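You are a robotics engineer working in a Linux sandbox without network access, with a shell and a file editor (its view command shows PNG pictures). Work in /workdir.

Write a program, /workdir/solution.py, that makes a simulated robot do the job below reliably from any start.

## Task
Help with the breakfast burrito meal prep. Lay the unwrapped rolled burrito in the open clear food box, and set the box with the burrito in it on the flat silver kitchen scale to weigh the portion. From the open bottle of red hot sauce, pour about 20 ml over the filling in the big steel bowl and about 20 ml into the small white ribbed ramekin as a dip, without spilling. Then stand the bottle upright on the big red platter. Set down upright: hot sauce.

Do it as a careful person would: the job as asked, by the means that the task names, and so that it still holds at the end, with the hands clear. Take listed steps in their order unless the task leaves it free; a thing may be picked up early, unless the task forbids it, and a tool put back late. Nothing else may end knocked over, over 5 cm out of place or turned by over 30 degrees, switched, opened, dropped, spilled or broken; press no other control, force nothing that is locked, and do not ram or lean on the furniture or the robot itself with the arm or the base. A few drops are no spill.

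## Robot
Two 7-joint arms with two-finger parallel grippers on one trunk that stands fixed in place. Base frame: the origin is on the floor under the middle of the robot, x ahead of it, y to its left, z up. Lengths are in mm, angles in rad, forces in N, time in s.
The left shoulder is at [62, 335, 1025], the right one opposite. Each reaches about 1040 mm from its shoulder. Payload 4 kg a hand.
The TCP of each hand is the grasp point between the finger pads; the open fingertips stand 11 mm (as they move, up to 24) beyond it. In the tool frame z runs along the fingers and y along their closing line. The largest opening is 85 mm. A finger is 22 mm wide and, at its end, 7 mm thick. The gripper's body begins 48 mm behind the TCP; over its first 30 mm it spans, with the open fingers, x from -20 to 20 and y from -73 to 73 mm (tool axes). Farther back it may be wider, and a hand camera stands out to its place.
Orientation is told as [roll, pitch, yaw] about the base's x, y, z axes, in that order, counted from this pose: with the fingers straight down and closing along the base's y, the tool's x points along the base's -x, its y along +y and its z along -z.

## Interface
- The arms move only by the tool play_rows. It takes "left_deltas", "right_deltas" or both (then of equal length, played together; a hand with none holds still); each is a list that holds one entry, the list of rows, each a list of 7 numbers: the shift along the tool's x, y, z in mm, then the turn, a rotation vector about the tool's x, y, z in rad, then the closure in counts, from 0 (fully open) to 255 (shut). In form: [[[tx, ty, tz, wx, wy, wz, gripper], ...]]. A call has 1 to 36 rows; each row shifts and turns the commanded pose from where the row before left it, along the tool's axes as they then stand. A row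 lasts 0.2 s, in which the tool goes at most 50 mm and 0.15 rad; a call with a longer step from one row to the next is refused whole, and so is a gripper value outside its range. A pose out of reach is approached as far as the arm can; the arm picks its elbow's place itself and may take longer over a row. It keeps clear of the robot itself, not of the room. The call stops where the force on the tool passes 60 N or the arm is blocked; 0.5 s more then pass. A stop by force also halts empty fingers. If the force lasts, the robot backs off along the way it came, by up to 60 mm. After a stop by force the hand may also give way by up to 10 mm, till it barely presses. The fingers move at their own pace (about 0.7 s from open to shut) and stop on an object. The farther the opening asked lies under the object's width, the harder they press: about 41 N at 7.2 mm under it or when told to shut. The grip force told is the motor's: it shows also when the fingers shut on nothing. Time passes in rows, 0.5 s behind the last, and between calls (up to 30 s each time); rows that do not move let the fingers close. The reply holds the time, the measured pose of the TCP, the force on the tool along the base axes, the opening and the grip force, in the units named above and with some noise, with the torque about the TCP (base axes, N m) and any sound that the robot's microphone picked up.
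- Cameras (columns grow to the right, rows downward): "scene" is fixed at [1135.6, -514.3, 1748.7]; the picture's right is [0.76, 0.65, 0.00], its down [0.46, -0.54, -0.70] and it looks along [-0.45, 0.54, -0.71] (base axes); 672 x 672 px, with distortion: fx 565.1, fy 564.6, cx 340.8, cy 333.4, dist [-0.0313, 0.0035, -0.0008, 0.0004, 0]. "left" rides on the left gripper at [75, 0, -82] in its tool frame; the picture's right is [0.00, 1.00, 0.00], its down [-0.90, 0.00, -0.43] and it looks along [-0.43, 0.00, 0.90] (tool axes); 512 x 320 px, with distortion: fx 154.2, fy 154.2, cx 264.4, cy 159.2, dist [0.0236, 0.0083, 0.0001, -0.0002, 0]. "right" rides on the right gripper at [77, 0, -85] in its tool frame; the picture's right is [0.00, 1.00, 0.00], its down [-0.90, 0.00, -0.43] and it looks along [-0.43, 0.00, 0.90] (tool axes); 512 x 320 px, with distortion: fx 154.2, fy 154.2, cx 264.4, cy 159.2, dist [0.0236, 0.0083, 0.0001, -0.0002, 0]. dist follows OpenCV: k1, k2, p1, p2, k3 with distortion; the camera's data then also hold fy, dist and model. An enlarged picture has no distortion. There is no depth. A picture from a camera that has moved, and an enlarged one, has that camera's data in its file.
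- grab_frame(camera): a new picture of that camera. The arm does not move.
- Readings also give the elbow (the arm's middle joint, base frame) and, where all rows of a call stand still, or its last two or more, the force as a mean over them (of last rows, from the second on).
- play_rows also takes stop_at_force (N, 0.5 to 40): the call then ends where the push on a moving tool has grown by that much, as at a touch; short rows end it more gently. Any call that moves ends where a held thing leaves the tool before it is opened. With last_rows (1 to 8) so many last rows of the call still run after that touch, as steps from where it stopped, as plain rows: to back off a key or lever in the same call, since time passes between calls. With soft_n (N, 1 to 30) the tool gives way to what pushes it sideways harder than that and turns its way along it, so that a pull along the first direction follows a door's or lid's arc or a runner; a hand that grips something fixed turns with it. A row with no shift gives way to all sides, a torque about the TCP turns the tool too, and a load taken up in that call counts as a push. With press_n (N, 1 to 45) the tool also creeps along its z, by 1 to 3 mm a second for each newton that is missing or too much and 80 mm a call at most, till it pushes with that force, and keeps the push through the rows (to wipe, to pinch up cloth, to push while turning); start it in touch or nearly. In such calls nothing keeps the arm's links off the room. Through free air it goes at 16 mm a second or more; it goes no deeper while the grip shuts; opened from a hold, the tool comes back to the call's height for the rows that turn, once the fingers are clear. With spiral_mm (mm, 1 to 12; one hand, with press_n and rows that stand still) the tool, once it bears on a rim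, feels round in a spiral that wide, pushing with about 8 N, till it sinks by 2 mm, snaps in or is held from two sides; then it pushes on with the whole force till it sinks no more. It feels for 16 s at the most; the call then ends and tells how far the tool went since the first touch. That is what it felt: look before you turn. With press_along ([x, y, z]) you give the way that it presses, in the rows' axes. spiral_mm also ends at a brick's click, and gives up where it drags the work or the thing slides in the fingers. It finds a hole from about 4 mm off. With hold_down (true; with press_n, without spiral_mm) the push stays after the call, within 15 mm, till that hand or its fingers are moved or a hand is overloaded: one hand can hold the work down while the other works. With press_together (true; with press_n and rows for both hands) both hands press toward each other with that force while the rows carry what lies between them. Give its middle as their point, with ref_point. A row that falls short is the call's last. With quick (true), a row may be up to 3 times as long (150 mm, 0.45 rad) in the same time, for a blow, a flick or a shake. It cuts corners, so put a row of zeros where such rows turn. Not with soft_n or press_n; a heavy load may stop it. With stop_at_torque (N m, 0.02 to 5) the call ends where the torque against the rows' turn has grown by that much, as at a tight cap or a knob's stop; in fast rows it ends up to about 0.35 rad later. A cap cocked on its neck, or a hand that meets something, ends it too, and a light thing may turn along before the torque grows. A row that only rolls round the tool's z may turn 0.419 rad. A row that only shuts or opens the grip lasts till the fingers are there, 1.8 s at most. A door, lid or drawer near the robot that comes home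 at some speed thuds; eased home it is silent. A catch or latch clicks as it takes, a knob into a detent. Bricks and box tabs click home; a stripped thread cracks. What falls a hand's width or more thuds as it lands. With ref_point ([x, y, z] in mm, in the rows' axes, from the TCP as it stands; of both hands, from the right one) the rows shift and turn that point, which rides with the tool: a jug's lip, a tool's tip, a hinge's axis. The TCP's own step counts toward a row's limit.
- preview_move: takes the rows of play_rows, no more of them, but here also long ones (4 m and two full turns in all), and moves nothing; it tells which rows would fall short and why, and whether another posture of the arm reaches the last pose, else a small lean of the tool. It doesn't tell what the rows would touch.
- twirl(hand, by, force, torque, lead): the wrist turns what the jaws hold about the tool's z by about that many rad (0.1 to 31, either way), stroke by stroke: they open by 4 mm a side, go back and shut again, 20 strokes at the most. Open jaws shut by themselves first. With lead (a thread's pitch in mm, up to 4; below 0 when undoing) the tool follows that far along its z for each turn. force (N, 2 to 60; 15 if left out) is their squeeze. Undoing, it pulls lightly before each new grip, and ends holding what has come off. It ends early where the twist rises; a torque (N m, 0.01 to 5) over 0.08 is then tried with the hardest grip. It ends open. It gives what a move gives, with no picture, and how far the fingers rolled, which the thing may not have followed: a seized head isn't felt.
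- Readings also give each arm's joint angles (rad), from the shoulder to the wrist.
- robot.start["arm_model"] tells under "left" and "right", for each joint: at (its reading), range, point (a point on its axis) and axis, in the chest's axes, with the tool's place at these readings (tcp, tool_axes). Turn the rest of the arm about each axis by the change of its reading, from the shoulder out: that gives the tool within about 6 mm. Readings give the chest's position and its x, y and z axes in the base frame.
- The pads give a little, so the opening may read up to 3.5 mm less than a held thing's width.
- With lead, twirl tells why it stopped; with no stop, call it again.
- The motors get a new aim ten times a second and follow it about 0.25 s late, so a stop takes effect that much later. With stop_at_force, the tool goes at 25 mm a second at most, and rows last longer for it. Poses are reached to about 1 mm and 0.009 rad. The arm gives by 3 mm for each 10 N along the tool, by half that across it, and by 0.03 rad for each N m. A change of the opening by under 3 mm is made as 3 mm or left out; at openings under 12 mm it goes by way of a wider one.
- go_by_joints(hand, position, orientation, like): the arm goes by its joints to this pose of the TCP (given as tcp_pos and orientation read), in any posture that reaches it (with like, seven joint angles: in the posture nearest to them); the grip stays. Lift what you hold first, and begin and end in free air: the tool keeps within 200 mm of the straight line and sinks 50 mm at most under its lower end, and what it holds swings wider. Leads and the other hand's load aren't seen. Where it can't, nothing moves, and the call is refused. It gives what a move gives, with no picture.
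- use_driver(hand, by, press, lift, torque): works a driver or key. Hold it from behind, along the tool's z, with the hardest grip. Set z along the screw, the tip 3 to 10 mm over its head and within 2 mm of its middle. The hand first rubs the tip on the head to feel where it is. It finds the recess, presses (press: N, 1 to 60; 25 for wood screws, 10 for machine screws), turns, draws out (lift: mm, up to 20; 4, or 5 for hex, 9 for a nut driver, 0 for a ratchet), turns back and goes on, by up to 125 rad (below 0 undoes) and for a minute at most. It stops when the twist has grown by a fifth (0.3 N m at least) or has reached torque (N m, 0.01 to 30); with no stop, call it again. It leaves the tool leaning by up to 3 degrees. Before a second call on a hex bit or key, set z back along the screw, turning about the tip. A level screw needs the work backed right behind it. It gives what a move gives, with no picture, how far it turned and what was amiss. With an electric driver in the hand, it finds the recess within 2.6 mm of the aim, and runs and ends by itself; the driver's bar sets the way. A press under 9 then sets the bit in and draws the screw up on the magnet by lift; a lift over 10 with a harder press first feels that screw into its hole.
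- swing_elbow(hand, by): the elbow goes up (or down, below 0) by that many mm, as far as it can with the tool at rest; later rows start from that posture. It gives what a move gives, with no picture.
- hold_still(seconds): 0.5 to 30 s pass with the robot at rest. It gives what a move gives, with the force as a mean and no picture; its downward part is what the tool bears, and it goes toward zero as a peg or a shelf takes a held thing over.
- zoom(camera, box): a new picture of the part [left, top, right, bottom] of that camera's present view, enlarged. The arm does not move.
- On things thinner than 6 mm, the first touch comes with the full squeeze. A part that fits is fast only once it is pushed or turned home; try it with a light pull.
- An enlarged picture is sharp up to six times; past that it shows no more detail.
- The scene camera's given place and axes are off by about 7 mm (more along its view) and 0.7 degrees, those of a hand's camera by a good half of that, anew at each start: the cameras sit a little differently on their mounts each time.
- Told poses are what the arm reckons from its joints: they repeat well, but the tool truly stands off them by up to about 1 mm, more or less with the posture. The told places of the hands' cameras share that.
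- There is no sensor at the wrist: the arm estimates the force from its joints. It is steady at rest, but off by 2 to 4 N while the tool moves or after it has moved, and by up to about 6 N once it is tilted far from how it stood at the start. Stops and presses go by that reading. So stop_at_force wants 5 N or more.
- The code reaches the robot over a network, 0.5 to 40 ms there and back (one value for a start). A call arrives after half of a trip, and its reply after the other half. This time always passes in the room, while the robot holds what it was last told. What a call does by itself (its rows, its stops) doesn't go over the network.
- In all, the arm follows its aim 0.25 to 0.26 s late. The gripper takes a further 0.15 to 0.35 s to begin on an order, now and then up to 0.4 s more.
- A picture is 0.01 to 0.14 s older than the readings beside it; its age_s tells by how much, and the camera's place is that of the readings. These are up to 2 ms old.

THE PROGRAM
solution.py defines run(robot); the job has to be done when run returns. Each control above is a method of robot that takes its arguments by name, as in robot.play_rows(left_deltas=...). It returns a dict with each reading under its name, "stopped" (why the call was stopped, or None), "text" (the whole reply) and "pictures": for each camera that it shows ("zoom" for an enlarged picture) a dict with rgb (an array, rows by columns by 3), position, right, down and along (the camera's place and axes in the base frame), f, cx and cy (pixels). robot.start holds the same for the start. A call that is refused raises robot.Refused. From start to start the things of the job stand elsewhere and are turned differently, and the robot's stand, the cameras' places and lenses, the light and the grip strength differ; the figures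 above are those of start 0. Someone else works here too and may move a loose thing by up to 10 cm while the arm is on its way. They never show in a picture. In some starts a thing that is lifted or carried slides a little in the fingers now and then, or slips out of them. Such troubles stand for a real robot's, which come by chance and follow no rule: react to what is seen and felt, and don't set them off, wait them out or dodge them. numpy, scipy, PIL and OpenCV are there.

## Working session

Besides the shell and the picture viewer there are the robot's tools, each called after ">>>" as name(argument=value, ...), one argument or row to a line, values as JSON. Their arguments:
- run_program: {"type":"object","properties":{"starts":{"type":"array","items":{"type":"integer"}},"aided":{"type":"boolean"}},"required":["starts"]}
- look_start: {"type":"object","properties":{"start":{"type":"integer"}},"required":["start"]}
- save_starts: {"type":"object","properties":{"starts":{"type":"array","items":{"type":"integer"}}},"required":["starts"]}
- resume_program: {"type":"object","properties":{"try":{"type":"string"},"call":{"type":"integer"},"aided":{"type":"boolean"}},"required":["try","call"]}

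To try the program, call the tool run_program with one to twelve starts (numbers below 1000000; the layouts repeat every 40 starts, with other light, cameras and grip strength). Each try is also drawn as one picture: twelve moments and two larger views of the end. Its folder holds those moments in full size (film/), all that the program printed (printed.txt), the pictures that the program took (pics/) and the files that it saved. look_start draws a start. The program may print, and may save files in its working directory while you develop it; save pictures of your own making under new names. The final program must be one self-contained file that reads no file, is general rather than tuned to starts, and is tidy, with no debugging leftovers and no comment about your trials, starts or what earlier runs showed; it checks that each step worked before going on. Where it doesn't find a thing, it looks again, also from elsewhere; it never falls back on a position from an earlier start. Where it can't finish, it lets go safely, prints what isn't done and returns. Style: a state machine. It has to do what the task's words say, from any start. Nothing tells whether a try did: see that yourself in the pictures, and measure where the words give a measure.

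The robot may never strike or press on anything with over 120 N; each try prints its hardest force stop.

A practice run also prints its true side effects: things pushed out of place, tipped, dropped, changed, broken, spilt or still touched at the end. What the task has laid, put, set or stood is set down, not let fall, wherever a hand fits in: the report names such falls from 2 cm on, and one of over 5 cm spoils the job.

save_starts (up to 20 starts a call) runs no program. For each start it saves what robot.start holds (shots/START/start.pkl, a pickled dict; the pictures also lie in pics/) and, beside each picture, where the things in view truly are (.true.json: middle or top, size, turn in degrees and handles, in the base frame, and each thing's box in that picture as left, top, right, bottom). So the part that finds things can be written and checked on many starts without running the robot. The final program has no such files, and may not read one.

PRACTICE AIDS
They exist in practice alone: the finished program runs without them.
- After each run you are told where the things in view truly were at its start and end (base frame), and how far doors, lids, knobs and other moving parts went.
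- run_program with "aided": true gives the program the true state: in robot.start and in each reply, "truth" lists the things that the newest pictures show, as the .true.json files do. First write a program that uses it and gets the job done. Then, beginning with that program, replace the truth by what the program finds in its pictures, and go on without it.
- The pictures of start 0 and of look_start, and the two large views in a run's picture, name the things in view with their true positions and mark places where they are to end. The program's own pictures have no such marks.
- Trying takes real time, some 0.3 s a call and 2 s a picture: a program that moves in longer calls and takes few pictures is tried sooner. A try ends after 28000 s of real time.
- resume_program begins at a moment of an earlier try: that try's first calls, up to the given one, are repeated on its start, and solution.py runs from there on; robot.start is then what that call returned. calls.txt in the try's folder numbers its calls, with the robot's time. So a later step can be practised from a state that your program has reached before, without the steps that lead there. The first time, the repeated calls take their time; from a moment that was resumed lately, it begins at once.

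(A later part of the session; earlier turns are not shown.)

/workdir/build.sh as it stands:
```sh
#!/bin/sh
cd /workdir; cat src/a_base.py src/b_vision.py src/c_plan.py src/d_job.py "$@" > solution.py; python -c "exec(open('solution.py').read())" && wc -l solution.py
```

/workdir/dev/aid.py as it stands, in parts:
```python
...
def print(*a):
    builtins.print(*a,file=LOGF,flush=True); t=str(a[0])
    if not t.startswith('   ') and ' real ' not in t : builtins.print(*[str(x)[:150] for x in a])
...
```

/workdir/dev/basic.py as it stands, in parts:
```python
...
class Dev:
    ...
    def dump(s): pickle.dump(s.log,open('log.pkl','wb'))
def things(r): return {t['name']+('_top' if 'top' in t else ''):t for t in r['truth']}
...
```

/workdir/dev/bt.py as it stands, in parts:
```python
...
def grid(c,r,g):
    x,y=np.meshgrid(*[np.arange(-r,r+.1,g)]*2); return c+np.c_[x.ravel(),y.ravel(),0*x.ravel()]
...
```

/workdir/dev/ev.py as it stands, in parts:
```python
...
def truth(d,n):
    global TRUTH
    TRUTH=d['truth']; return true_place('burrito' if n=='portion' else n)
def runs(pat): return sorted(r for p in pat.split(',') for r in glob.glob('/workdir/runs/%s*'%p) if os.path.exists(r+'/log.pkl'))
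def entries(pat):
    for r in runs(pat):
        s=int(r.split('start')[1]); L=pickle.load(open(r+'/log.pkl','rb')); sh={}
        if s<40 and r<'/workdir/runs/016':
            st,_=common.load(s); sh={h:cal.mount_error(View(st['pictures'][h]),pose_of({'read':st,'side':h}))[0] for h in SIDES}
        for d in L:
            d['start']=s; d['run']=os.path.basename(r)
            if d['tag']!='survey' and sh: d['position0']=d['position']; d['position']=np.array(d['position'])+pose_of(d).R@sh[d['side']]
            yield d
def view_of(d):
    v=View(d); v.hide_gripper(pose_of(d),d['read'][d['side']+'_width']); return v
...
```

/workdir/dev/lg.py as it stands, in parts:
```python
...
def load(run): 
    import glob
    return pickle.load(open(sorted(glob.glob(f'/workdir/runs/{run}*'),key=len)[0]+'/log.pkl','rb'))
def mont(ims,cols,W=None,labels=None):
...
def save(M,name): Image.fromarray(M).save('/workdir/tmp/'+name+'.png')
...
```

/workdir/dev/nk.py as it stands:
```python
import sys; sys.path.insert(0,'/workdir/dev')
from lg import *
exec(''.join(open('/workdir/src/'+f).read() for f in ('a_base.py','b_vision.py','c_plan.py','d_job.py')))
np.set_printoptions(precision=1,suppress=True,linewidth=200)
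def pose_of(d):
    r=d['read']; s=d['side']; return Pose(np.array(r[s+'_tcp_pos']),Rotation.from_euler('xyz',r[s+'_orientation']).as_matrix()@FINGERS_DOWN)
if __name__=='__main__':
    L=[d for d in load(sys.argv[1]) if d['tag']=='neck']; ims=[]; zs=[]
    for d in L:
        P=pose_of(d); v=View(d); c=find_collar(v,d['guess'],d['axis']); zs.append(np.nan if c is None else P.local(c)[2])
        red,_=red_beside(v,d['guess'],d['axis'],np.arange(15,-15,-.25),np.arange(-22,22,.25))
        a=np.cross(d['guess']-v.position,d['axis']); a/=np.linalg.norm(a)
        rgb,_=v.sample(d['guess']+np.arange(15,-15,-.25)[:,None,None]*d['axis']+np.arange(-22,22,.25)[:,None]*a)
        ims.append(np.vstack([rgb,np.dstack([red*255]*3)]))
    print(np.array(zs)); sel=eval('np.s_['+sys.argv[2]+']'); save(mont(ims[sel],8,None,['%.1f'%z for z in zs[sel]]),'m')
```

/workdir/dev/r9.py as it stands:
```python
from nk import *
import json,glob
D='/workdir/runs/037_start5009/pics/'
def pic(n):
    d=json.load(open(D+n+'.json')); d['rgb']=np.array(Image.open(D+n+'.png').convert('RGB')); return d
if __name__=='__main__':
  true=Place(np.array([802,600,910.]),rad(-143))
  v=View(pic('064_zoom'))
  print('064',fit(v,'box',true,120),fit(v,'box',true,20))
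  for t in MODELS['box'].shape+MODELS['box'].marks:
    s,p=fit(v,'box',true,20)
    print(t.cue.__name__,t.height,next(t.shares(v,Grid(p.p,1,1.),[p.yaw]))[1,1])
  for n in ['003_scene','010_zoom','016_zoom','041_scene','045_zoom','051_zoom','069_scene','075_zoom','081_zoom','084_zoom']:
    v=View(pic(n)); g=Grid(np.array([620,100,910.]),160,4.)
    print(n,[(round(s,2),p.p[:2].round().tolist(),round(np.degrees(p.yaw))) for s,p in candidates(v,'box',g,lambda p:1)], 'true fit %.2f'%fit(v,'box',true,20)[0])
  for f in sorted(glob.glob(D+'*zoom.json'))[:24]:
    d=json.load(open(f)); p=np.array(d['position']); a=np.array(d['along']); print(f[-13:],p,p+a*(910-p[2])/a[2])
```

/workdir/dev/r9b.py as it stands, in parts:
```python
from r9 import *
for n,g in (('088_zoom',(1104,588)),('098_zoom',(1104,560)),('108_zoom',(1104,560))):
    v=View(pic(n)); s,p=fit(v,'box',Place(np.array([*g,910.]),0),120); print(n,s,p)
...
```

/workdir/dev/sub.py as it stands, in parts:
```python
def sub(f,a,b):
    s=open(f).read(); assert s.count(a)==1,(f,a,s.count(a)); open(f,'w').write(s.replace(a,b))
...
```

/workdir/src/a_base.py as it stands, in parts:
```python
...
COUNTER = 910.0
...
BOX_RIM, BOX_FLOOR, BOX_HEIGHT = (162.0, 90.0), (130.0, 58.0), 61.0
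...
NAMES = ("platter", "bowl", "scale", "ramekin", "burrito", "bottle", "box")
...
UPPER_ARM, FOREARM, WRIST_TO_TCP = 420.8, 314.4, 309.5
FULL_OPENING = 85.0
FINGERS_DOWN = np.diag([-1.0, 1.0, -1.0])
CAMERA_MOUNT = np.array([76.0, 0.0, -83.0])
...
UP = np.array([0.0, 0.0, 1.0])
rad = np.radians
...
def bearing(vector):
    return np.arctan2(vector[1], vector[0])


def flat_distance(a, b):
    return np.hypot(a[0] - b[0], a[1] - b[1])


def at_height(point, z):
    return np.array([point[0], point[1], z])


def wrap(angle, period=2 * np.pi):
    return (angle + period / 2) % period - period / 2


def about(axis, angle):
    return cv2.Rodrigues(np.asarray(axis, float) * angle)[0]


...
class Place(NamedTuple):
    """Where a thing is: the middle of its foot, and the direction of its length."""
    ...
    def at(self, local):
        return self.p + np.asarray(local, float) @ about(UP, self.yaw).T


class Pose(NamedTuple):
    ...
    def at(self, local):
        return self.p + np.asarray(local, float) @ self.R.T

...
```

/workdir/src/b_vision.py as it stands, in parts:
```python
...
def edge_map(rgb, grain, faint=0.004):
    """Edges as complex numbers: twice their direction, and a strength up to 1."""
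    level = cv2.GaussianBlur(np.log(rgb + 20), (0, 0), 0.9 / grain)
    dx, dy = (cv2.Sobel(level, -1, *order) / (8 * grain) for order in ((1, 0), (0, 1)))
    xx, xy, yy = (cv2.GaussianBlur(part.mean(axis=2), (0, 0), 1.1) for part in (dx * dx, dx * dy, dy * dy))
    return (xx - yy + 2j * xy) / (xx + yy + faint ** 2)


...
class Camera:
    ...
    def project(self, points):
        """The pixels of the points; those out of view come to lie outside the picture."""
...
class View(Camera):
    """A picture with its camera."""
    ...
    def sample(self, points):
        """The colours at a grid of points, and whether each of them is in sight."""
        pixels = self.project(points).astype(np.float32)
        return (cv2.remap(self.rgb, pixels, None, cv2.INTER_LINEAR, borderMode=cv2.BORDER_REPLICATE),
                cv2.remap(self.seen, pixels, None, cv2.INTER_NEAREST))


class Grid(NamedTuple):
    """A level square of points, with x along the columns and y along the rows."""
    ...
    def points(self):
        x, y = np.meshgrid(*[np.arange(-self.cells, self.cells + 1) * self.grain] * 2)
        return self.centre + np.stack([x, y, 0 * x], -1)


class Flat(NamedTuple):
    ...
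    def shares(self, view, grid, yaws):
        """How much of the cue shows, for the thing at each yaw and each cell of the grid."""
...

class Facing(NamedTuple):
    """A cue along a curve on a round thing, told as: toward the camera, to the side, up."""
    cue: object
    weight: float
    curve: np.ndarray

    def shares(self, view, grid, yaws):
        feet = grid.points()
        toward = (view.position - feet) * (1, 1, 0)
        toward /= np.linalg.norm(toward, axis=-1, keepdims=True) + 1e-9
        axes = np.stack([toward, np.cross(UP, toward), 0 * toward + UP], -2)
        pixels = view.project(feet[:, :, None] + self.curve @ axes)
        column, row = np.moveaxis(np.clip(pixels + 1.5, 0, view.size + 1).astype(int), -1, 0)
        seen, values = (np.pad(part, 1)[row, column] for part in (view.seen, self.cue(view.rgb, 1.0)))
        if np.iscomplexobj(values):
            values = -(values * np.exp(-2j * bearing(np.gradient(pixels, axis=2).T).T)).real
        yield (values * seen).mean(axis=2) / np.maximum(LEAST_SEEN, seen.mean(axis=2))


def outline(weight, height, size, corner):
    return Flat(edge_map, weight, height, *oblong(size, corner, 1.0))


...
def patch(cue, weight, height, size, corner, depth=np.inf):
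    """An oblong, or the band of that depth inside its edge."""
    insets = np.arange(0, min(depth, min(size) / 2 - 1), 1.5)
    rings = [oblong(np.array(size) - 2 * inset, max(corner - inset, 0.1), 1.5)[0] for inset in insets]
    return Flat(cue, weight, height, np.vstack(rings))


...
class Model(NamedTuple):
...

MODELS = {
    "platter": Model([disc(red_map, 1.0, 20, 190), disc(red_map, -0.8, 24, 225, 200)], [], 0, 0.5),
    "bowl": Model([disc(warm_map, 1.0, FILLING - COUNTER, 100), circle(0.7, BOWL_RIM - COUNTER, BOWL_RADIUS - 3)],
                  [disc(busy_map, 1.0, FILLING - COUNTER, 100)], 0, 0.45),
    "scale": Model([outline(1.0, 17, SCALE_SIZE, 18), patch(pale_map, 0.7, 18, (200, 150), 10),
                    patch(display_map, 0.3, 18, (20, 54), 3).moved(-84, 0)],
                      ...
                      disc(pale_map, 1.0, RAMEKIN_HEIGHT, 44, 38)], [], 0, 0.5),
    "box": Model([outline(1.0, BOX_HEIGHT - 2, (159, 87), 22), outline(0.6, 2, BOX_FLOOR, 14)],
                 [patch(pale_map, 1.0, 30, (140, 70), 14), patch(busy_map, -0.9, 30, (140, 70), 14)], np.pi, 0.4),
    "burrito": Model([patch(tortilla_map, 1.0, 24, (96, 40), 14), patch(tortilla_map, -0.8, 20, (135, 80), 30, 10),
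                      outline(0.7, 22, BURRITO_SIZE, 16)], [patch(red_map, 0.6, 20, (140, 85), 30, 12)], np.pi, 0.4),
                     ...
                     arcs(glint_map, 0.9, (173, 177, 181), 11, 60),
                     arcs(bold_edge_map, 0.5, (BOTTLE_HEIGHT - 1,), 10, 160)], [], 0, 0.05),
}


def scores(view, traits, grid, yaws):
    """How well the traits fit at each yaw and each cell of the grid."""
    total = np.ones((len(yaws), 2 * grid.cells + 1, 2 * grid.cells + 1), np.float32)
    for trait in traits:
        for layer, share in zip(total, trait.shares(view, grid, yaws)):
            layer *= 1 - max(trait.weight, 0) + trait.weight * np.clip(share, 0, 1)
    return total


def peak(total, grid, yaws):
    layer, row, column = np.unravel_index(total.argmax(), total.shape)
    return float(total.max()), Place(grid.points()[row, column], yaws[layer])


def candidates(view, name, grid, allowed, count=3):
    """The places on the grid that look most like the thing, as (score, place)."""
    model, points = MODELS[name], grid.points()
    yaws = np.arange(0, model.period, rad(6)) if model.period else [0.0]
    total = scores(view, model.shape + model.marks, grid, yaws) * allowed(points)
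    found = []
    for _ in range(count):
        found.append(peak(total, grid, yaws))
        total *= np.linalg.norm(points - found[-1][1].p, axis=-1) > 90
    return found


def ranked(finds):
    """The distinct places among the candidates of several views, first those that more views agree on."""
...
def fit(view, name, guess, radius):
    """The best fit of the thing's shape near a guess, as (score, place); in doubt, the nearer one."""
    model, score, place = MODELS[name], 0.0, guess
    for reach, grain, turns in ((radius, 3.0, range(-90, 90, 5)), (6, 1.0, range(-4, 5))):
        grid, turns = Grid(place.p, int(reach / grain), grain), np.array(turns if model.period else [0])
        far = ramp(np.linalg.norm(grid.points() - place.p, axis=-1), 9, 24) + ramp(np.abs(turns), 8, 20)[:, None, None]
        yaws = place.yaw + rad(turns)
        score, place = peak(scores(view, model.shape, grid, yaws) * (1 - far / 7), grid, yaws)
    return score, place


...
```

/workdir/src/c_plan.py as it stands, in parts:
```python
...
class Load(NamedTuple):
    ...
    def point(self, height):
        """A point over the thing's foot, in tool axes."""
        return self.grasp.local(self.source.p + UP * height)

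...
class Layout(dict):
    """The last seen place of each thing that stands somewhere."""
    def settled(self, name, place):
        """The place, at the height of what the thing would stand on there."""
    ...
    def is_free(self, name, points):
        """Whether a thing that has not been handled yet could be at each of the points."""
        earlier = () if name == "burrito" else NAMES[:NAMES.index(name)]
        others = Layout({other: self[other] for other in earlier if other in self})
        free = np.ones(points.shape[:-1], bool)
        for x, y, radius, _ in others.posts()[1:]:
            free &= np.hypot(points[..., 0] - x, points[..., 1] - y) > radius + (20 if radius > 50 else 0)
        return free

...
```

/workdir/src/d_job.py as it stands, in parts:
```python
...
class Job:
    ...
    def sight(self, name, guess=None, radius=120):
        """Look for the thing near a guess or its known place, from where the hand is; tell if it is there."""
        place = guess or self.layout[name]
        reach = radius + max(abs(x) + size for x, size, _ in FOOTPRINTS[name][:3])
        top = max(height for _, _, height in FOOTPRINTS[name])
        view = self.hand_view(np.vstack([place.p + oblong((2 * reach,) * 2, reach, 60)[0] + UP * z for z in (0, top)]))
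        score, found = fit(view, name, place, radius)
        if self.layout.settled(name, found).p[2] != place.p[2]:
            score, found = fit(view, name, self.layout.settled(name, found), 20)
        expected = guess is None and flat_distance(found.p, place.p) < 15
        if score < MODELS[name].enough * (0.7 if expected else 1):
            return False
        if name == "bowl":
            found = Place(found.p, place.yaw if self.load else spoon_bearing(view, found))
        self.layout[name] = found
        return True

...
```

```bash
cd /workdir/dev; cat > bf.py <<'E'
from ev import *
# false box scores in close views: best away from true box and known things
red=patch(red_map,-1,4,(110,44),12); M=MODELS['box']; out=[]; seen=set()
for d in entries(sys.argv[1]):
    if d['tag']!='sight' or d['load'] or not d['truth'] or d['position'][2]<1230: continue
    key=(d['run'],d['name'])
    if key in seen or d['name'] not in ('box','ramekin','bottle','bowl'): continue
    seen.add(key)
    v=view_of(d); lay=Layout()
    for m in NAMES: lay[m]=truth(d,m)
    c=at_height(d['guess'][0],910.); grid=Grid(c,70,3.); yaws=np.arange(0,np.pi,rad(6)); P=grid.points()
    ok=np.linalg.norm(P-at_height(lay['box'].p,910),axis=-1)>130
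    free=lay.is_free('box',P)
    T=scores(v,M.shape,grid,yaws)*ok; R=scores(v,[red],grid,yaws)
    row=[]
    for X in (T,T*R,T*R*free):
        s,p=peak(X,grid,yaws); row+=[fit(v,'box',p,3)[0] if s>.15 else s]
    x,y=np.meshgrid(np.arange(-130,130,1.2),np.arange(-90,90,1.2))
    out.append((d['run'],d['name'],row,v.sample(p.at(np.stack([x,y,0*x+55],-1)))[0]))
A=np.array([o[2] for o in out]); np.set_printoptions(precision=2); print(len(A)); print(np.percentile(A,[50,90,97,100],axis=0))
out.sort(key=lambda o:-o[2][2]); save(mont([o[3] for o in out[:24]],6,None,['%s %.2f'%(o[0],o[2][2]) for o in out[:24]]),'m')
E
time python bf.py 034,035,036,028,027
```

```text
150
[[0.33 0.31 0.31]
 [0.46 0.4  0.4 ]
 [0.51 0.47 0.47]
 [0.56 0.49 0.49]]
real	4m13.942s
user	4m12.397s
sys	0m2.312s
```

View /workdir/tmp/m.png

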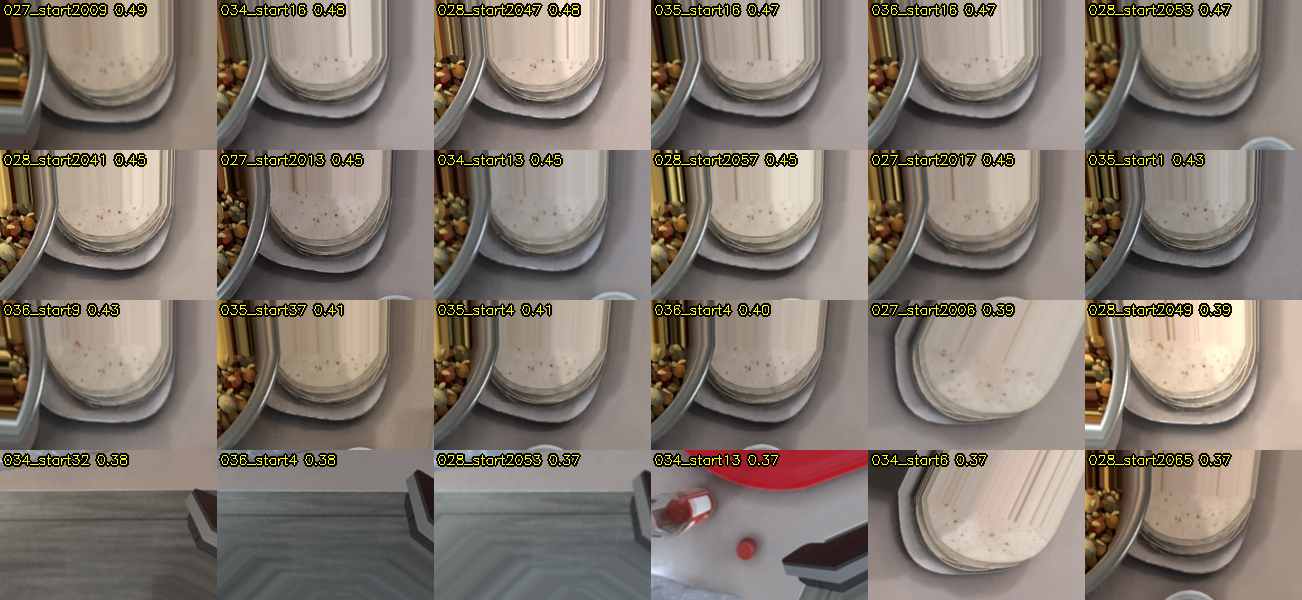

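```bash
cd /workdir/dev; cat > bq.py <<'E'
from ev import *
from r9 import pic
M=MODELS['box']; out=[]; seen=set()
def crop(v,p):
    x,y=np.meshgrid(np.arange(-130,130,1.2),np.arange(-90,90,1.2)); return v.sample(p.at(np.stack([x,y,0*x+55],-1)))[0]
def feats(v,p):
    rim=M.shape[0]; plane=Grid(p.p+UP*rim.height,110,1.); rgb,seen=v.sample(plane.points()); e=edge_map(rgb,1.)
    q=(rim.points@about(UP,p.yaw).T)[:,:2]+110; q=q.astype(np.float32)[None]
    g=lambda a:cv2.remap(a.astype(np.float32),q,None,cv2.INTER_LINEAR)[0]
    val=((g(e.real)+1j*g(e.imag))*np.exp(-2j*(bearing(rim.normals.T)+p.yaw))).real
    sh=[next(x.shares(v,Grid(p.p,1,1.),[p.yaw]))[1,1] for x in M.shape+M.marks]
    return dict(val=val,seen=g(seen),sh=sh,im=crop(v,p).astype(np.uint8))
def do(v,run,kind,tb,c,cells,lay=None,false=True):
    if tb is not None:
        s,p=fit(v,'box',tb,12); out.append(dict(run=run,kind=kind,true=1,s=s,**feats(v,p)))
    if false:
        for s,p in candidates(v,'box',Grid(c,cells,4.),lambda P:(np.linalg.norm(P-lay['box'].p*(1,1,0)-UP*910,axis=-1)>130)*lay.is_free('box',P),2):
            s,p=fit(v,'box',p,6); out.append(dict(run=run,kind=kind,true=0,s=s,**feats(v,p)))
if sys.argv[1]=='9':
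    tb=Place(np.array([802,600,910.]),rad(-143))
    for n in ('064_zoom','016_zoom','051_zoom','081_zoom'): do(View(pic(n)),'5009','look' if n[:3]=='064' else 'survey',tb,0,0,false=False)
    for n,g in (('088_zoom',(1117,502)),('031_zoom',(32,-476)),('068_zoom',(336,144)),('058_zoom',(32,-476)),('084_zoom',(336,144))):
        v=View(pic(n)); s,p=fit(v,'box',Place(np.array([*g,910.])),120); out.append(dict(run='5009',kind='look',true=0,s=s,**feats(v,p)))
else:
  for d in entries(sys.argv[1]):
    if d['load'] or not d['truth'] or d['tag'] not in ('sight','survey'): continue
    lay=Layout()
    for m in NAMES: lay[m]=truth(d,m)
    tb=Place(at_height(lay['box'].p,910),lay['box'].yaw)
    if d['tag']=='survey':
        if d['position'][2]>1500: continue
        v=View(d); v.seen=d['seen'].astype(np.float32); px=v.project(tb.p+UP*50); ins=(px>25).all() and (px<v.size-25).all()
        do(v,d['run'],'survey',tb if ins else None,lay['platter'].p*(1,1,0)+UP*910,130,lay); continue
    v=view_of(d); hi=d['position'][2]>1230
    if d['name']=='box' and d['guess'][0][2]==910: do(v,d['run'],'look' if hi else 'hover',tb,0,0,false=False)
    key=(d['run'],d['name'])
    if hi and key not in seen and d['name'] in ('ramekin','bottle'): seen.add(key); do(v,d['run'],'look',None,at_height(d['guess'][0],910.),55,lay)
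pickle.dump(out,open('../tmp/bq_%s.pkl'%sys.argv[2],'wb'))
E
python bq.py 9 c; (python bq.py 022,023,024,025,027 a & python bq.py 028,033,034,035,036 b; wait)
```

```text
Traceback (most recent call last):
  File "/workdir/dev/bq.py", line 26, in <module>
    if d['load'] or not d['truth'] or d['tag'] not in ('sight','survey'): continue
       ~^^^^^^^^
KeyError: 'load'
Traceback (most recent call last):
  File "/workdir/dev/bq.py", line 26, in <module>
    if d['load'] or not d['truth'] or d['tag'] not in ('sight','survey'): continue
       ~^^^^^^^^
KeyError: 'load'
```

```bash
cd /workdir/dev; python - <<'E'
import pickle
L=pickle.load(open('../runs/036_start4/log.pkl','rb'))
print([(d['tag'],[k for k in d if k not in('rgb',)]) for d in L if 'load' not in d][:2])
E
sed -i "s/if d\['load'\] or not d\['truth'\] or d\['tag'\] not in ('sight','survey'): continue/if d['tag'] not in ('sight','survey') or d['load'] or not d['truth']: continue/" bq.py; (python bq.py 022,023,024,025,027 a & python bq.py 028,033,034,035,036 b; wait); ls -la ../tmp/bq*
```

```text
[('disp', ['tag', 'what']), ('disp', ['tag', 'what'])]
Still running in the background as job /tmp/bash_jobs.1000/1d19f1e33fe5 (pid 12456).
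```

```bash
cd /workdir/dev; cat /tmp/bash_jobs.1000/1d19f1e33fe5/stderr; cat > bq2.py <<'E'
from nk import *
O=sum((pickle.load(open('../tmp/bq_%s.pkl'%k,'rb')) for k in 'abc'),[])
rim=MODELS['box'].shape[0]; n=len(rim.points); np.set_printoptions(precision=2)
def pieces(o,k,off=0):
    idx=np.array_split(np.roll(np.arange(n),-off),k)
    return np.array([np.clip((o['val'][i]*o['seen'][i]).sum()/max(o['seen'][i].sum(),.6*len(i)),0,1) for i in idx])
F={'shape':lambda o:o['s'],
 'marks':lambda o:o['s']*o['sh'][2]*(1-.9*o['sh'][3]),
 'min4':lambda o:pieces(o,4).min()*o['sh'][2],
 'min6':lambda o:pieces(o,6).min()*o['sh'][2],
 'min8':lambda o:pieces(o,8).min()*o['sh'][2],
 'gm8':lambda o:np.prod(.1+.9*pieces(o,8))**(1/8)*o['sh'][2],
 'gm12':lambda o:np.prod(.1+.9*pieces(o,12))**(1/12)*o['sh'][2],
 'rim':lambda o:o['sh'][0]*o['sh'][2],
 'rimbusy':lambda o:o['sh'][0]*o['sh'][2]*(1-.9*o['sh'][3]),
 'gm8busy':lambda o:np.prod(.1+.9*pieces(o,8))**(1/8)*o['sh'][2]*(1-.9*o['sh'][3]),
}
for kind in ('look','hover','survey'):
    T=[o for o in O if o['kind']==kind and o['true']]; N=[o for o in O if o['kind']==kind and not o['true']]; print(kind,len(T),len(N))
    for k,f in F.items(): print('  %-8s'%k,'true',np.percentile([f(o) for o in T],[0,3,10,50]),'false',np.percentile([f(o) for o in N] or [0],[50,90,97,100]),'5009',np.array([f(o) for o in T+N if o['run']=='5009']))
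f=F[sys.argv[1]]
N=sorted([o for o in O if not o['true']],key=f)[::-1][:18]; T=sorted([o for o in O if o['true']],key=f)[:18]
save(mont([o['im'] for o in N+T],6,None,['%s %s %.2f'%(o['run'][-9:],o['kind'],f(o)) for o in N+T]),'m')
E
python bq2.py gm8busy
```

```text
look 50 385
  shape    true [0.37 0.42 0.5  0.58] false [0.26 0.35 0.39 0.52] 5009 [0.37 0.52 0.37 0.22 0.39 0.24]
  marks    true [0.34 0.41 0.49 0.55] false [0.23 0.28 0.3  0.34] 5009 [0.34 0.01 0.29 0.12 0.29 0.07]
  min4     true [0.49 0.49 0.53 0.69] false [0.03 0.19 0.28 0.38] 5009 [0.49 0.01 0.04 0.19 0.05 0.  ]
  min6     true [0.   0.39 0.47 0.64] false [0.   0.04 0.12 0.35] 5009 [0.43 0.01 0.   0.   0.   0.  ]
  min8     true [0.   0.35 0.38 0.6 ] false [0.   0.   0.05 0.16] 5009 [0.45 0.01 0.   0.   0.   0.  ]
  gm8      true [0.66 0.69 0.73 0.79] false [0.33 0.41 0.45 0.57] 5009 [0.7  0.02 0.55 0.3  0.57 0.19]
  gm12     true [0.6  0.69 0.72 0.79] false [0.32 0.4  0.43 0.52] 5009 [0.7  0.02 0.51 0.28 0.52 0.17]
  rim      true [0.65 0.69 0.71 0.77] false [0.46 0.55 0.6  0.71] 5009 [0.69 0.02 0.55 0.33 0.57 0.31]
  rimbusy  true [0.62 0.65 0.69 0.75] false [0.4  0.49 0.54 0.61] 5009 [0.62 0.01 0.42 0.24 0.43 0.13]
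  gm8busy  true [0.63 0.65 0.69 0.76] false [0.29 0.38 0.42 0.46] 5009 [0.63 0.01 0.42 0.22 0.43 0.08]
hover 49 0
  shape    true [0.34 0.35 0.36 0.53] false [0. 0. 0. 0.] 5009 []
  marks    true [0.33 0.34 0.35 0.49] false [0. 0. 0. 0.] 5009 []
  min4     true [0.24 0.35 0.4  0.52] false [0. 0. 0. 0.] 5009 []
  min6     true [0.   0.   0.05 0.28] false [0. 0. 0. 0.] 5009 []
  min8     true [0.   0.   0.   0.21] false [0. 0. 0. 0.] 5009 []
  gm8      true [0.56 0.57 0.58 0.64] false [0. 0. 0. 0.] 5009 []
  gm12     true [0.5  0.51 0.52 0.61] false [0. 0. 0. 0.] 5009 []
  rim      true [0.61 0.64 0.67 0.76] false [0. 0. 0. 0.] 5009 []
  rimbusy  true [0.59 0.6  0.63 0.7 ] false [0. 0. 0. 0.] 5009 []
  gm8busy  true [0.54 0.54 0.55 0.6 ] false [0. 0. 0. 0.] 5009 []
survey 94 394
  shape    true [0.24 0.37 0.41 0.55] false [0.27 0.35 0.38 0.44] 5009 [0.41 0.42 0.49]
  marks    true [0.23 0.34 0.36 0.51] false [0.23 0.29 0.33 0.38] 5009 [0.34 0.35 0.43]
  min4     true [0.26 0.37 0.48 0.65] false [0.   0.2  0.27 0.47] 5009 [0.55 0.57 0.59]
  min6     true [0.05 0.28 0.38 0.59] false [0.   0.03 0.09 0.2 ] 5009 [0.5  0.47 0.56]
  min8     true [0.   0.22 0.29 0.57] false [0.   0.   0.01 0.16] 5009 [0.46 0.46 0.31]
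  gm8      true [0.45 0.61 0.65 0.77] false [0.29 0.39 0.48 0.58] 5009 [0.69 0.71 0.7 ]
  gm12     true [0.41 0.6  0.65 0.76] false [0.28 0.39 0.47 0.54] 5009 [0.68 0.7  0.7 ]
  rim      true [0.42 0.58 0.64 0.75] false [0.44 0.56 0.65 0.82] 5009 [0.67 0.69 0.7 ]
  rimbusy  true [0.4  0.54 0.57 0.69] false [0.4  0.48 0.63 0.68] 5009 [0.56 0.58 0.61]
  gm8busy  true [0.42 0.53 0.57 0.71] false [0.26 0.38 0.44 0.5 ] 5009 [0.58 0.6  0.61]
```

```bash
cd /workdir; cp -r src tmp/src_037; cd dev; cat sub.py; python - <<'E'
from sub import *
sub(V,'''class Facing(NamedTuple):''','''class Unbroken(NamedTuple):
    """An outline that has to show all the way round, not just along most of its length."""
    whole: Flat
    weight: float = 1.0

    def shares(self, view, grid, yaws, count=12):
        pieces = [self.whole._replace(points=points, normals=normals) for points, normals
                  in zip(np.array_split(self.whole.points, count), np.array_split(self.whole.normals, count))]
        for shares in zip(*(piece.shares(view, grid, yaws) for piece in pieces)):
            yield np.prod(0.1 + 0.9 * np.clip(shares, 0, 1), axis=0) ** (1 / count)


class Facing(NamedTuple):''')
sub(V,'''MODELS = {
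''','''BOX_LIP = outline(1.0, BOX_HEIGHT - 2, (159, 87), 22)
MODELS = {
''')
sub(V,'''    "box": Model([outline(1.0, BOX_HEIGHT - 2, (159, 87), 22), outline(0.6, 2, BOX_FLOOR, 14)],
                 [patch(pale_map, 1.0, 30, (140, 70), 14), patch(busy_map, -0.9, 30, (140, 70), 14)], np.pi, 0.4),
''','''    "box": Model([BOX_LIP, outline(0.6, 2, BOX_FLOOR, 14)], [], np.pi, 0.4),
''')
sub(V,'''def scores(view''','''def model_at(name, point):
    return FAINT_BOX if name == "box" and point[2] == COUNTER else MODELS[name]


def scores(view''')
sub(V,'''[], 0, 0.05),
}
''','''[], 0, 0.05),
}
# On the bare counter the box is faint, and has to be told from its red lid and from pale things.
FAINT_BOX = Model([Unbroken(BOX_LIP), outline(0.15, 2, BOX_FLOOR, 14), patch(pale_map, 1.0, 30, (140, 70), 14),
                   patch(busy_map, -0.6, 30, (140, 70), 14)], [], np.pi, 0.48)
''')
sub(V,"model, points = MODELS[name], grid.points()","model, points = model_at(name, grid.centre), grid.points()")
sub(V,"model, score, place = MODELS[name], 0.0, guess","model, score, place = model_at(name, guess.p), 0.0, guess")
sub(J,"if score < MODELS[name].enough *","if score < model_at(name, found.p).enough *")
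sub(P,'''        free = np.ones(points.shape[:-1], bool)
''','''        free = points[..., 0] > ROBOT_FRONT
''')
sub(B,'''FULL_OPENING = 85.0
''','''ROBOT_FRONT = 190.0                     # no thing of the job stands nearer to the trunk
FULL_OPENING = 85.0
''')
E
cat > bv.py <<'E'
from ev import *
from r9 import pic
np.set_printoptions(precision=2)
R=[]
for d in entries(sys.argv[1]):
    if d['tag']!='sight' or d['name']!='box' or d['load'] or not d['truth'] or d['guess'][0][2]!=910: continue
    t=truth(d,'box'); v=view_of(d); g=Place(*d['guess']); t0=time.time()
    s,p=fit(v,'box',g,120); dt=time.time()-t0
    K=FAINT_BOX; globals()['FAINT_BOX']=MODELS['box']; import nk; nk.FAINT_BOX=MODELS['box']; s0,p0=fit(v,'box',g,120); nk.FAINT_BOX=globals()['FAINT_BOX']=K
    R.append([d['position'][2]>1230,s,flat_distance(p.p,t.p),abs(np.degrees(wrap(p.yaw-t.yaw,np.pi))),s0,flat_distance(p0.p,t.p),abs(np.degrees(wrap(p0.yaw-t.yaw,np.pi))),dt])
    if R[-1][2]>8 or R[-1][5]>8: print(d['run'],d['read']['time'],np.array(R[-1]))
R=np.array(R)
for hi in (1,0): print(hi,(R[:,0]==hi).sum()); print(np.percentile(R[R[:,0]==hi][:,1:],[0,10,50,90,100],axis=0))
E
(python bv.py 022,023,024,025,027 > ../tmp/a.txt & python bv.py 028,033,034,035,036 > ../tmp/b.txt; wait); cat ../tmp/a.txt ../tmp/b.txt
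```

```text
def sub(f,a,b):
    s=open(f).read(); assert s.count(a)==1,(f,a,s.count(a)); open(f,'w').write(s.replace(a,b))
def between(f,a,b,new):
    s=open(f).read(); assert s.count(a)==1,(f,a,s.count(a)); i=s.index(a); k=s.index(b,i+1); open(f,'w').write(s[:i]+new+s[k:])
V,P,J,B,H=['/workdir/'+x for x in ('src/b_vision.py','src/c_plan.py','src/d_job.py','src/a_base.py','dev/aid.py')]
022_start15 67.6 [1.   0.8  8.6  0.   0.71 8.6  0.   4.04]
022_start15 71.1 [ 0.    0.64  5.39  1.    0.56 10.82  1.    3.9 ]
1 43
[[0.57 1.   0.   0.42 0.74 0.   3.2 ]
 [0.67 1.41 0.   0.51 2.   0.   3.71]
 [0.73 3.71 1.   0.58 3.61 1.   4.3 ]
 [0.77 6.65 2.   0.64 6.4  3.   5.14]
 [0.81 8.6  4.   0.73 8.6  5.   6.1 ]]
0 43
[[ 0.49  1.    0.    0.34  1.    0.    3.35]
 [ 0.52  1.53  0.    0.36  1.08  0.    3.88]
 [ 0.56  3.61  1.    0.53  3.61  1.    4.26]
 [ 0.6   5.39  2.    0.62  5.1   2.    5.2 ]
 [ 0.65  6.4   4.    0.67 10.82  4.    6.25]]
1 6
[[0.71 3.   0.   0.51 1.   0.   3.98]
 [0.71 3.08 0.5  0.53 1.62 0.5  4.02]
 [0.75 3.16 1.   0.61 3.13 1.   4.31]
 [0.76 4.25 1.   0.67 3.8  3.   4.63]
 [0.77 4.38 1.   0.69 4.   5.   4.65]]
0 6
[[0.5  2.   0.   0.5  1.   0.   3.85]
 [0.51 2.8  0.   0.51 1.21 0.   3.91]
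 [0.57 4.   0.5  0.54 2.24 0.5  4.01]
 [0.65 4.34 2.5  0.59 3.86 1.5  4.35]
 [0.68 4.56 4.   0.59 4.56 2.   4.63]]
```

```bash
cd /workdir/dev; cat > r9c.py <<'E'
from r9 import *
import time
for n,g in (('064_zoom',(800,604)),('088_zoom',(1104,588)),('098_zoom',(1104,560)),('031_zoom',(32,-476)),('058_zoom',(32,-476)),('068_zoom',(336,144)),('084_zoom',(336,144))):
    v=View(pic(n)); s,p=fit(v,'box',Place(np.array([*g,910.]),0),120); print(n,'%.2f'%s,p.p,np.degrees(p.yaw).round())
lay=Layout(); g=Grid(np.array([620,100,910.]),160,4.)
for ns in (['003_scene','010_zoom','016_zoom'],['069_scene','075_zoom','081_zoom','084_zoom']):
    t0=time.time(); F=[candidates(View(pic(n)),'box',g,lambda p:lay.is_free('box',p)) for n in ns]
    for n,f in zip(ns,F): print(n,[(round(s,2),p.p[:2].round().tolist()) for s,p in f])
    print([p.p[:2] for p in ranked(F)[:4]],time.time()-t0)
E
cat > sv3.py <<'E'
from ev import *
done=set()
for r in runs(sys.argv[1])[::-1]:
    s=int(r.split('start')[1])
    if s in done or s%2!=int(sys.argv[2]): continue
    done.add(s)
    L=[d for d in pickle.load(open(r+'/log.pkl','rb')) if d['tag']=='survey'][:3]; views=[View(d) for d in L]
    if len(L)<3 or not L[0]['truth']: continue
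    for v,d in zip(views,L): v.seen=d['seen'].astype(np.float32)
    lay=Layout()
    for m in NAMES[:-1]: lay[m]=lay.settled(m,truth(L[0],m))
    t=truth(L[0],'box'); grid=Grid(lay['platter'].p,160,4.0)
    F=[candidates(v,'box',grid,lambda P:lay.is_free('box',P)) for v in views]; R=ranked(F)
    sup=lambda q:max(s for f in F for s,p in f if p is q)+sum(max([s for s,p in f if flat_distance(p.p,q.p)<45],default=0) for f in F)
    print(s,'rank',[i for i,p in enumerate(R) if flat_distance(p.p,t.p)<70],['%.2f'%sup(p) for p in R[:3]],'err %.0f'%flat_distance(R[0].p,t.p),flush=True)
E
python r9c.py; (timeout 480 python sv3.py 022,023,024,025,027,028,034,035,036 0 > ../tmp/a.txt & timeout 480 python sv3.py 022,023,024,025,027,028,034,035,036 1 > ../tmp/b.txt; wait); cat ../tmp/a.txt ../tmp/b.txt
```

```text
064_zoom 0.58 [801. 606. 910.] 37.0
088_zoom 0.39 [1125.  605.  910.] -2.0
098_zoom 0.47 [1055.  591.  910.] 4.0
031_zoom 0.39 [  34. -491.  910.] 87.0
058_zoom 0.41 [  17. -493.  910.] -84.0
068_zoom 0.30 [244.  53. 910.] -85.0
084_zoom 0.19 [384.  74. 910.] -79.0
003_scene [(0.5, [812.0, 208.0]), (0.48, [760.0, 584.0]), (0.48, [536.0, 704.0])]
010_zoom [(0.41, [848.0, 248.0]), (0.39, [1032.0, -460.0]), (0.35, [780.0, -500.0])]
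016_zoom [(0.49, [800.0, 604.0]), (0.34, [748.0, 712.0]), (0.34, [584.0, 372.0])]
[array([800., 604.]), array([812., 208.]), array([536., 704.]), array([848., 248.])] 31.7976655960083
069_scene [(0.48, [760.0, 584.0]), (0.48, [820.0, 216.0]), (0.46, [528.0, 592.0])]
075_zoom [(0.46, [1132.0, -304.0]), (0.38, [856.0, 256.0]), (0.38, [912.0, 184.0])]
081_zoom [(0.56, [800.0, 604.0]), (0.39, [636.0, 404.0]), (0.35, [1068.0, 584.0])]
084_zoom [(0.32, [392.0, -240.0]), (0.31, [488.0, -424.0]), (0.31, [300.0, -112.0])]
[array([800., 604.]), array([820., 216.]), array([528., 592.]), array([1132., -304.])] 40.5192506313324
4 rank [0] ['2.01', '0.99', '0.84'] err 2
38 rank [0] ['1.70', '0.96', '0.74'] err 9
22 rank [0] ['1.79', '0.89', '0.80'] err 9
16 rank [0] ['2.07', '0.97', '0.79'] err 2
14 rank [0] ['1.86', '0.83', '0.72'] err 1
0 rank [0] ['1.79', '0.89', '0.76'] err 14
2002 rank [0] ['2.06', '0.72', '0.70'] err 3
2000 rank [0] ['2.11', '0.90', '0.79'] err 5
6 rank [0] ['2.00', '0.88', '0.74'] err 12
36 rank [0] ['1.87', '0.82', '0.77'] err 12
32 rank [0] ['1.94', '1.06', '0.93'] err 14
18 rank [0] ['1.98', '0.95', '0.75'] err 5
2080 rank [0] ['2.01', '0.92', '0.82'] err 5
9 rank [0] ['1.50', '1.22', '0.90'] err 5
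39 rank [0] ['1.89', '0.73', '0.73'] err 2
27 rank [0] ['1.89', '1.09', '0.81'] err 13
25 rank [0] ['2.03', '0.81', '0.78'] err 6
37 rank [0] ['1.27', '0.83', '0.82'] err 14
1 rank [0] ['1.05', '0.86', '0.82'] err 7
31 rank [0] ['1.63', '0.86', '0.80'] err 9
19 rank [0] ['2.21', '0.78', '0.76'] err 11
13 rank [0] ['1.86', '1.27', '1.19'] err 6
11 rank [0] ['1.85', '0.84', '0.83'] err 1
2065 rank [0] ['2.02', '0.83', '0.79'] err 1
2057 rank [0] ['2.10', '0.96', '0.79'] err 8
2053 rank [0] ['1.68', '1.16', '0.78'] err 0
```

```bash
cd /workdir/dev; cat > bq3.py <<'E'
import sys; a=sys.argv; s=open('bq.py').read(); s=s[:s.index("if sys.argv[1]=='9'")].replace("M=MODELS['box']","M=Model([BOX_LIP,outline(0.6,2,BOX_FLOOR,14)],FAINT_BOX.shape[2:],0,0)"); exec(s)
if a[2]=='d':
    for n,g in (('088_zoom',(1104,588)),('098_zoom',(1104,560)),('108_zoom',(1104,560)),('031_zoom',(32,-476)),('058_zoom',(32,-476)),('068_zoom',(336,144))):
        v=View(pic(n)); s,p=fit(v,'box',Place(np.array([*g,910.]),0),120); out.append(dict(run='5009',kind='look',true=0,s=s,**feats(v,p)))
t0=time.time()
for d in entries(a[1]):
    if time.time()-t0>200: break
    if d['tag']!='sight' or d['load'] or not d['truth'] or d['position'][2]<1230: continue
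    key=(d['run'],d['name'])
    if key in seen or d['name'] not in ('ramekin','bottle','box','bowl'): continue
    seen.add(key); lay=Layout()
    for m in NAMES: lay[m]=truth(d,m)
    v=view_of(d)
    for s,p in candidates(v,'box',Grid(at_height(d['guess'][0],910.),50,4.),lambda P:(np.linalg.norm(P-lay['box'].p*(1,1,0)-UP*910,axis=-1)>130)*lay.is_free('box',P),1):
        s,p=fit(v,'box',p,6); out.append(dict(run=d['run'],kind='look',true=0,s=s,**feats(v,p)))
pickle.dump(out,open('../tmp/bq_%s.pkl'%a[2],'wb'))
E
(python bq3.py 027,028 d & python bq3.py 035,036 e; wait)
cat > bq4.py <<'E'
from nk import *
O=sum((pickle.load(open('../tmp/bq_%s.pkl'%k,'rb')) for k in 'abcde'),[])
rim=BOX_LIP; n=len(rim.points); np.set_printoptions(precision=2)
def sh(o,idx): return np.array([np.clip((o['val'][i]*o['seen'][i]).sum()/max(o['seen'][i].sum(),.6*len(i)),0,1) for i in idx])
eq=lambda k:np.array_split(np.arange(n),k)
bynormal=lambda k:[np.flatnonzero(np.round(bearing(rim.normals.T)/(2*np.pi)*k)%k==j) for j in range(k)]
rest=lambda o:o['sh'][2]*(1-.6*o['sh'][3])*(.85+.15*max(o['sh'][1],0))
F={}
for nm,idx in (('eq12',eq(12)),('eq8',eq(8)),('eq6',eq(6)),('n8',bynormal(8)),('n12',bynormal(12))):
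    for fl in (.1,.03): F['%s %.2f'%(nm,fl)]=lambda o,idx=idx,fl=fl:np.prod(fl+(1-fl)*sh(o,idx))**(1/len(idx))*rest(o)
for k,f in F.items():
    o=k
    for kind in ('look','hover','survey'):
        T=[f(o) for o in O if o['kind']==kind and o['true']]; N=[f(o) for o in O if o['kind']==kind and not o['true']]
        o+=' | %s true %s'%(kind,np.percentile(T,[0,3,10]))+(' false %s'%np.percentile(N,[90,98,100]) if N else '')
    print(o)
f=F[sys.argv[1]]
N=sorted([o for o in O if not o['true']],key=f)[::-1][:18]; T=sorted([o for o in O if o['true'] and o['kind']=='look'],key=f)[:6]
save(mont([o['im'] for o in N+T],6,None,['%s %s %.2f'%(o['run'][-9:],o['kind'],f(o)) for o in N+T]),'m')
E
python bq4.py "n8 0.10"
```

```text
eq12 0.10 | look true [0.54 0.6  0.64] false [0.36 0.4  0.47] | hover true [0.44 0.44 0.46] | survey true [0.35 0.52 0.55] false [0.34 0.4  0.44]
eq12 0.03 | look true [0.44 0.58 0.62] false [0.29 0.34 0.43] | hover true [0.35 0.37 0.38] | survey true [0.3  0.49 0.52] false [0.26 0.32 0.37]
eq8 0.10 | look true [0.58 0.61 0.64] false [0.36 0.41 0.47] | hover true [0.5  0.5  0.51] | survey true [0.38 0.52 0.55] false [0.34 0.43 0.45]
eq8 0.03 | look true [0.51 0.58 0.62] false [0.3  0.35 0.41] | hover true [0.43 0.43 0.44] | survey true [0.34 0.49 0.53] false [0.26 0.36 0.41]
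eq6 0.10 | look true [0.55 0.6  0.64] false [0.37 0.41 0.48] | hover true [0.44 0.44 0.47] | survey true [0.4  0.52 0.56] false [0.36 0.42 0.45]
eq6 0.03 | look true [0.44 0.58 0.62] false [0.32 0.38 0.44] | hover true [0.35 0.35 0.4 ] | survey true [0.36 0.5  0.53] false [0.28 0.36 0.42]
n8 0.10 | look true [0.42 0.58 0.6 ] false [0.33 0.36 0.44] | hover true [0.44 0.47 0.47] | survey true [0.3  0.47 0.5 ] false [0.27 0.33 0.37]
n8 0.03 | look true [0.31 0.52 0.58] false [0.26 0.3  0.4 ] | hover true [0.37 0.38 0.39] | survey true [0.21 0.4  0.46] false [0.19 0.24 0.29]
n12 0.10 | look true [0.41 0.57 0.6 ] false [0.31 0.35 0.44] | hover true [0.42 0.42 0.43] | survey true [0.34 0.45 0.47] false [0.26 0.32 0.37]
n12 0.03 | look true [0.29 0.53 0.55] false [0.23 0.28 0.41] | hover true [0.32 0.33 0.34] | survey true [0.26 0.37 0.4 ] false [0.18 0.23 0.3 ]
```

```bash
cd /workdir/dev; python - <<'E'
from sub import *
sub(V,"count=12","count=8")
sub(V,"[], np.pi, 0.48)","[], np.pi, 0.52)")
E
python r9c.py; cd ..; ./build.sh; awk 'length>120' solution.py | wc -l; diff v/plain_037.py solution.py; cp solution.py v/plain_038.py
```

```text
064_zoom 0.58 [801. 606. 910.] 36.0
088_zoom 0.42 [1126.  604.  910.] -2.0
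098_zoom 0.47 [1060.  589.  910.] 1.0
031_zoom 0.43 [  34. -491.  910.] 87.0
058_zoom 0.41 [  33. -494.  910.] 86.0
068_zoom 0.33 [246.  44. 910.] -88.0
084_zoom 0.20 [386.  44. 910.] -80.0
003_scene [(0.5, [812.0, 208.0]), (0.49, [688.0, 596.0]), (0.48, [536.0, 704.0])]
010_zoom [(0.46, [844.0, 244.0]), (0.45, [1032.0, -460.0]), (0.35, [804.0, -24.0])]
016_zoom [(0.5, [804.0, 608.0]), (0.34, [748.0, 716.0]), (0.34, [580.0, 372.0])]
[array([812., 208.]), array([804., 608.]), array([688., 596.]), array([536., 704.])] 23.031251430511475
069_scene [(0.49, [688.0, 596.0]), (0.48, [812.0, 208.0]), (0.47, [528.0, 592.0])]
075_zoom [(0.45, [1136.0, -308.0]), (0.4, [856.0, 256.0]), (0.39, [912.0, 184.0])]
081_zoom [(0.57, [800.0, 604.0]), (0.38, [1080.0, 584.0]), (0.37, [640.0, 404.0])]
084_zoom [(0.33, [396.0, -312.0]), (0.33, [300.0, -112.0]), (0.32, [488.0, -428.0])]
[array([800., 604.]), array([688., 596.]), array([812., 208.]), array([528., 592.])] 29.475668907165527
1631 solution.py
0
46a47
> ROBOT_FRONT = 190.0                     # no thing of the job stands nearer to the trunk
521a523,534
> class Unbroken(NamedTuple):
>     """An outline that has to show all the way round, not just along most of its length."""
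>     whole: Flat
>     weight: float = 1.0
> 
>     def shares(self, view, grid, yaws, count=8):
>         pieces = [self.whole._replace(points=points, normals=normals) for points, normals
>                   in zip(np.array_split(self.whole.points, count), np.array_split(self.whole.normals, count))]
>         for shares in zip(*(piece.shares(view, grid, yaws) for piece in pieces)):
>             yield np.prod(0.1 + 0.9 * np.clip(shares, 0, 1), axis=0) ** (1 / count)
> 
> 
576a590
> BOX_LIP = outline(1.0, BOX_HEIGHT - 2, (159, 87), 22)
587,588c601
<     "box": Model([outline(1.0, BOX_HEIGHT - 2, (159, 87), 22), outline(0.6, 2, BOX_FLOOR, 14)],
<                  [patch(pale_map, 1.0, 30, (140, 70), 14), patch(busy_map, -0.9, 30, (140, 70), 14)], np.pi, 0.4),
---
>     "box": Model([BOX_LIP, outline(0.6, 2, BOX_FLOOR, 14)], [], np.pi, 0.4),
598a612,618
> # On the bare counter the box is faint, and has to be told from its red lid and from pale things.
> FAINT_BOX = Model([Unbroken(BOX_LIP), outline(0.15, 2, BOX_FLOOR, 14), patch(pale_map, 1.0, 30, (140, 70), 14),
>                    patch(busy_map, -0.6, 30, (140, 70), 14)], [], np.pi, 0.52)
> 
> 
> def model_at(name, point):
>     return FAINT_BOX if name == "box" and point[2] == COUNTER else MODELS[name]
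617c637
<     model, points = MODELS[name], grid.points()
---
>     model, points = model_at(name, grid.centre), grid.points()
642c662
<     model, score, place = MODELS[name], 0.0, guess
---
>     model, score, place = model_at(name, guess.p), 0.0, guess
793c813
<         free = np.ones(points.shape[:-1], bool)
---
>         free = points[..., 0] > ROBOT_FRONT
1170c1190
<         if score < MODELS[name].enough * (0.7 if expected else 1):
---
>         if score < model_at(name, found.p).enough * (0.7 if expected else 1):
```

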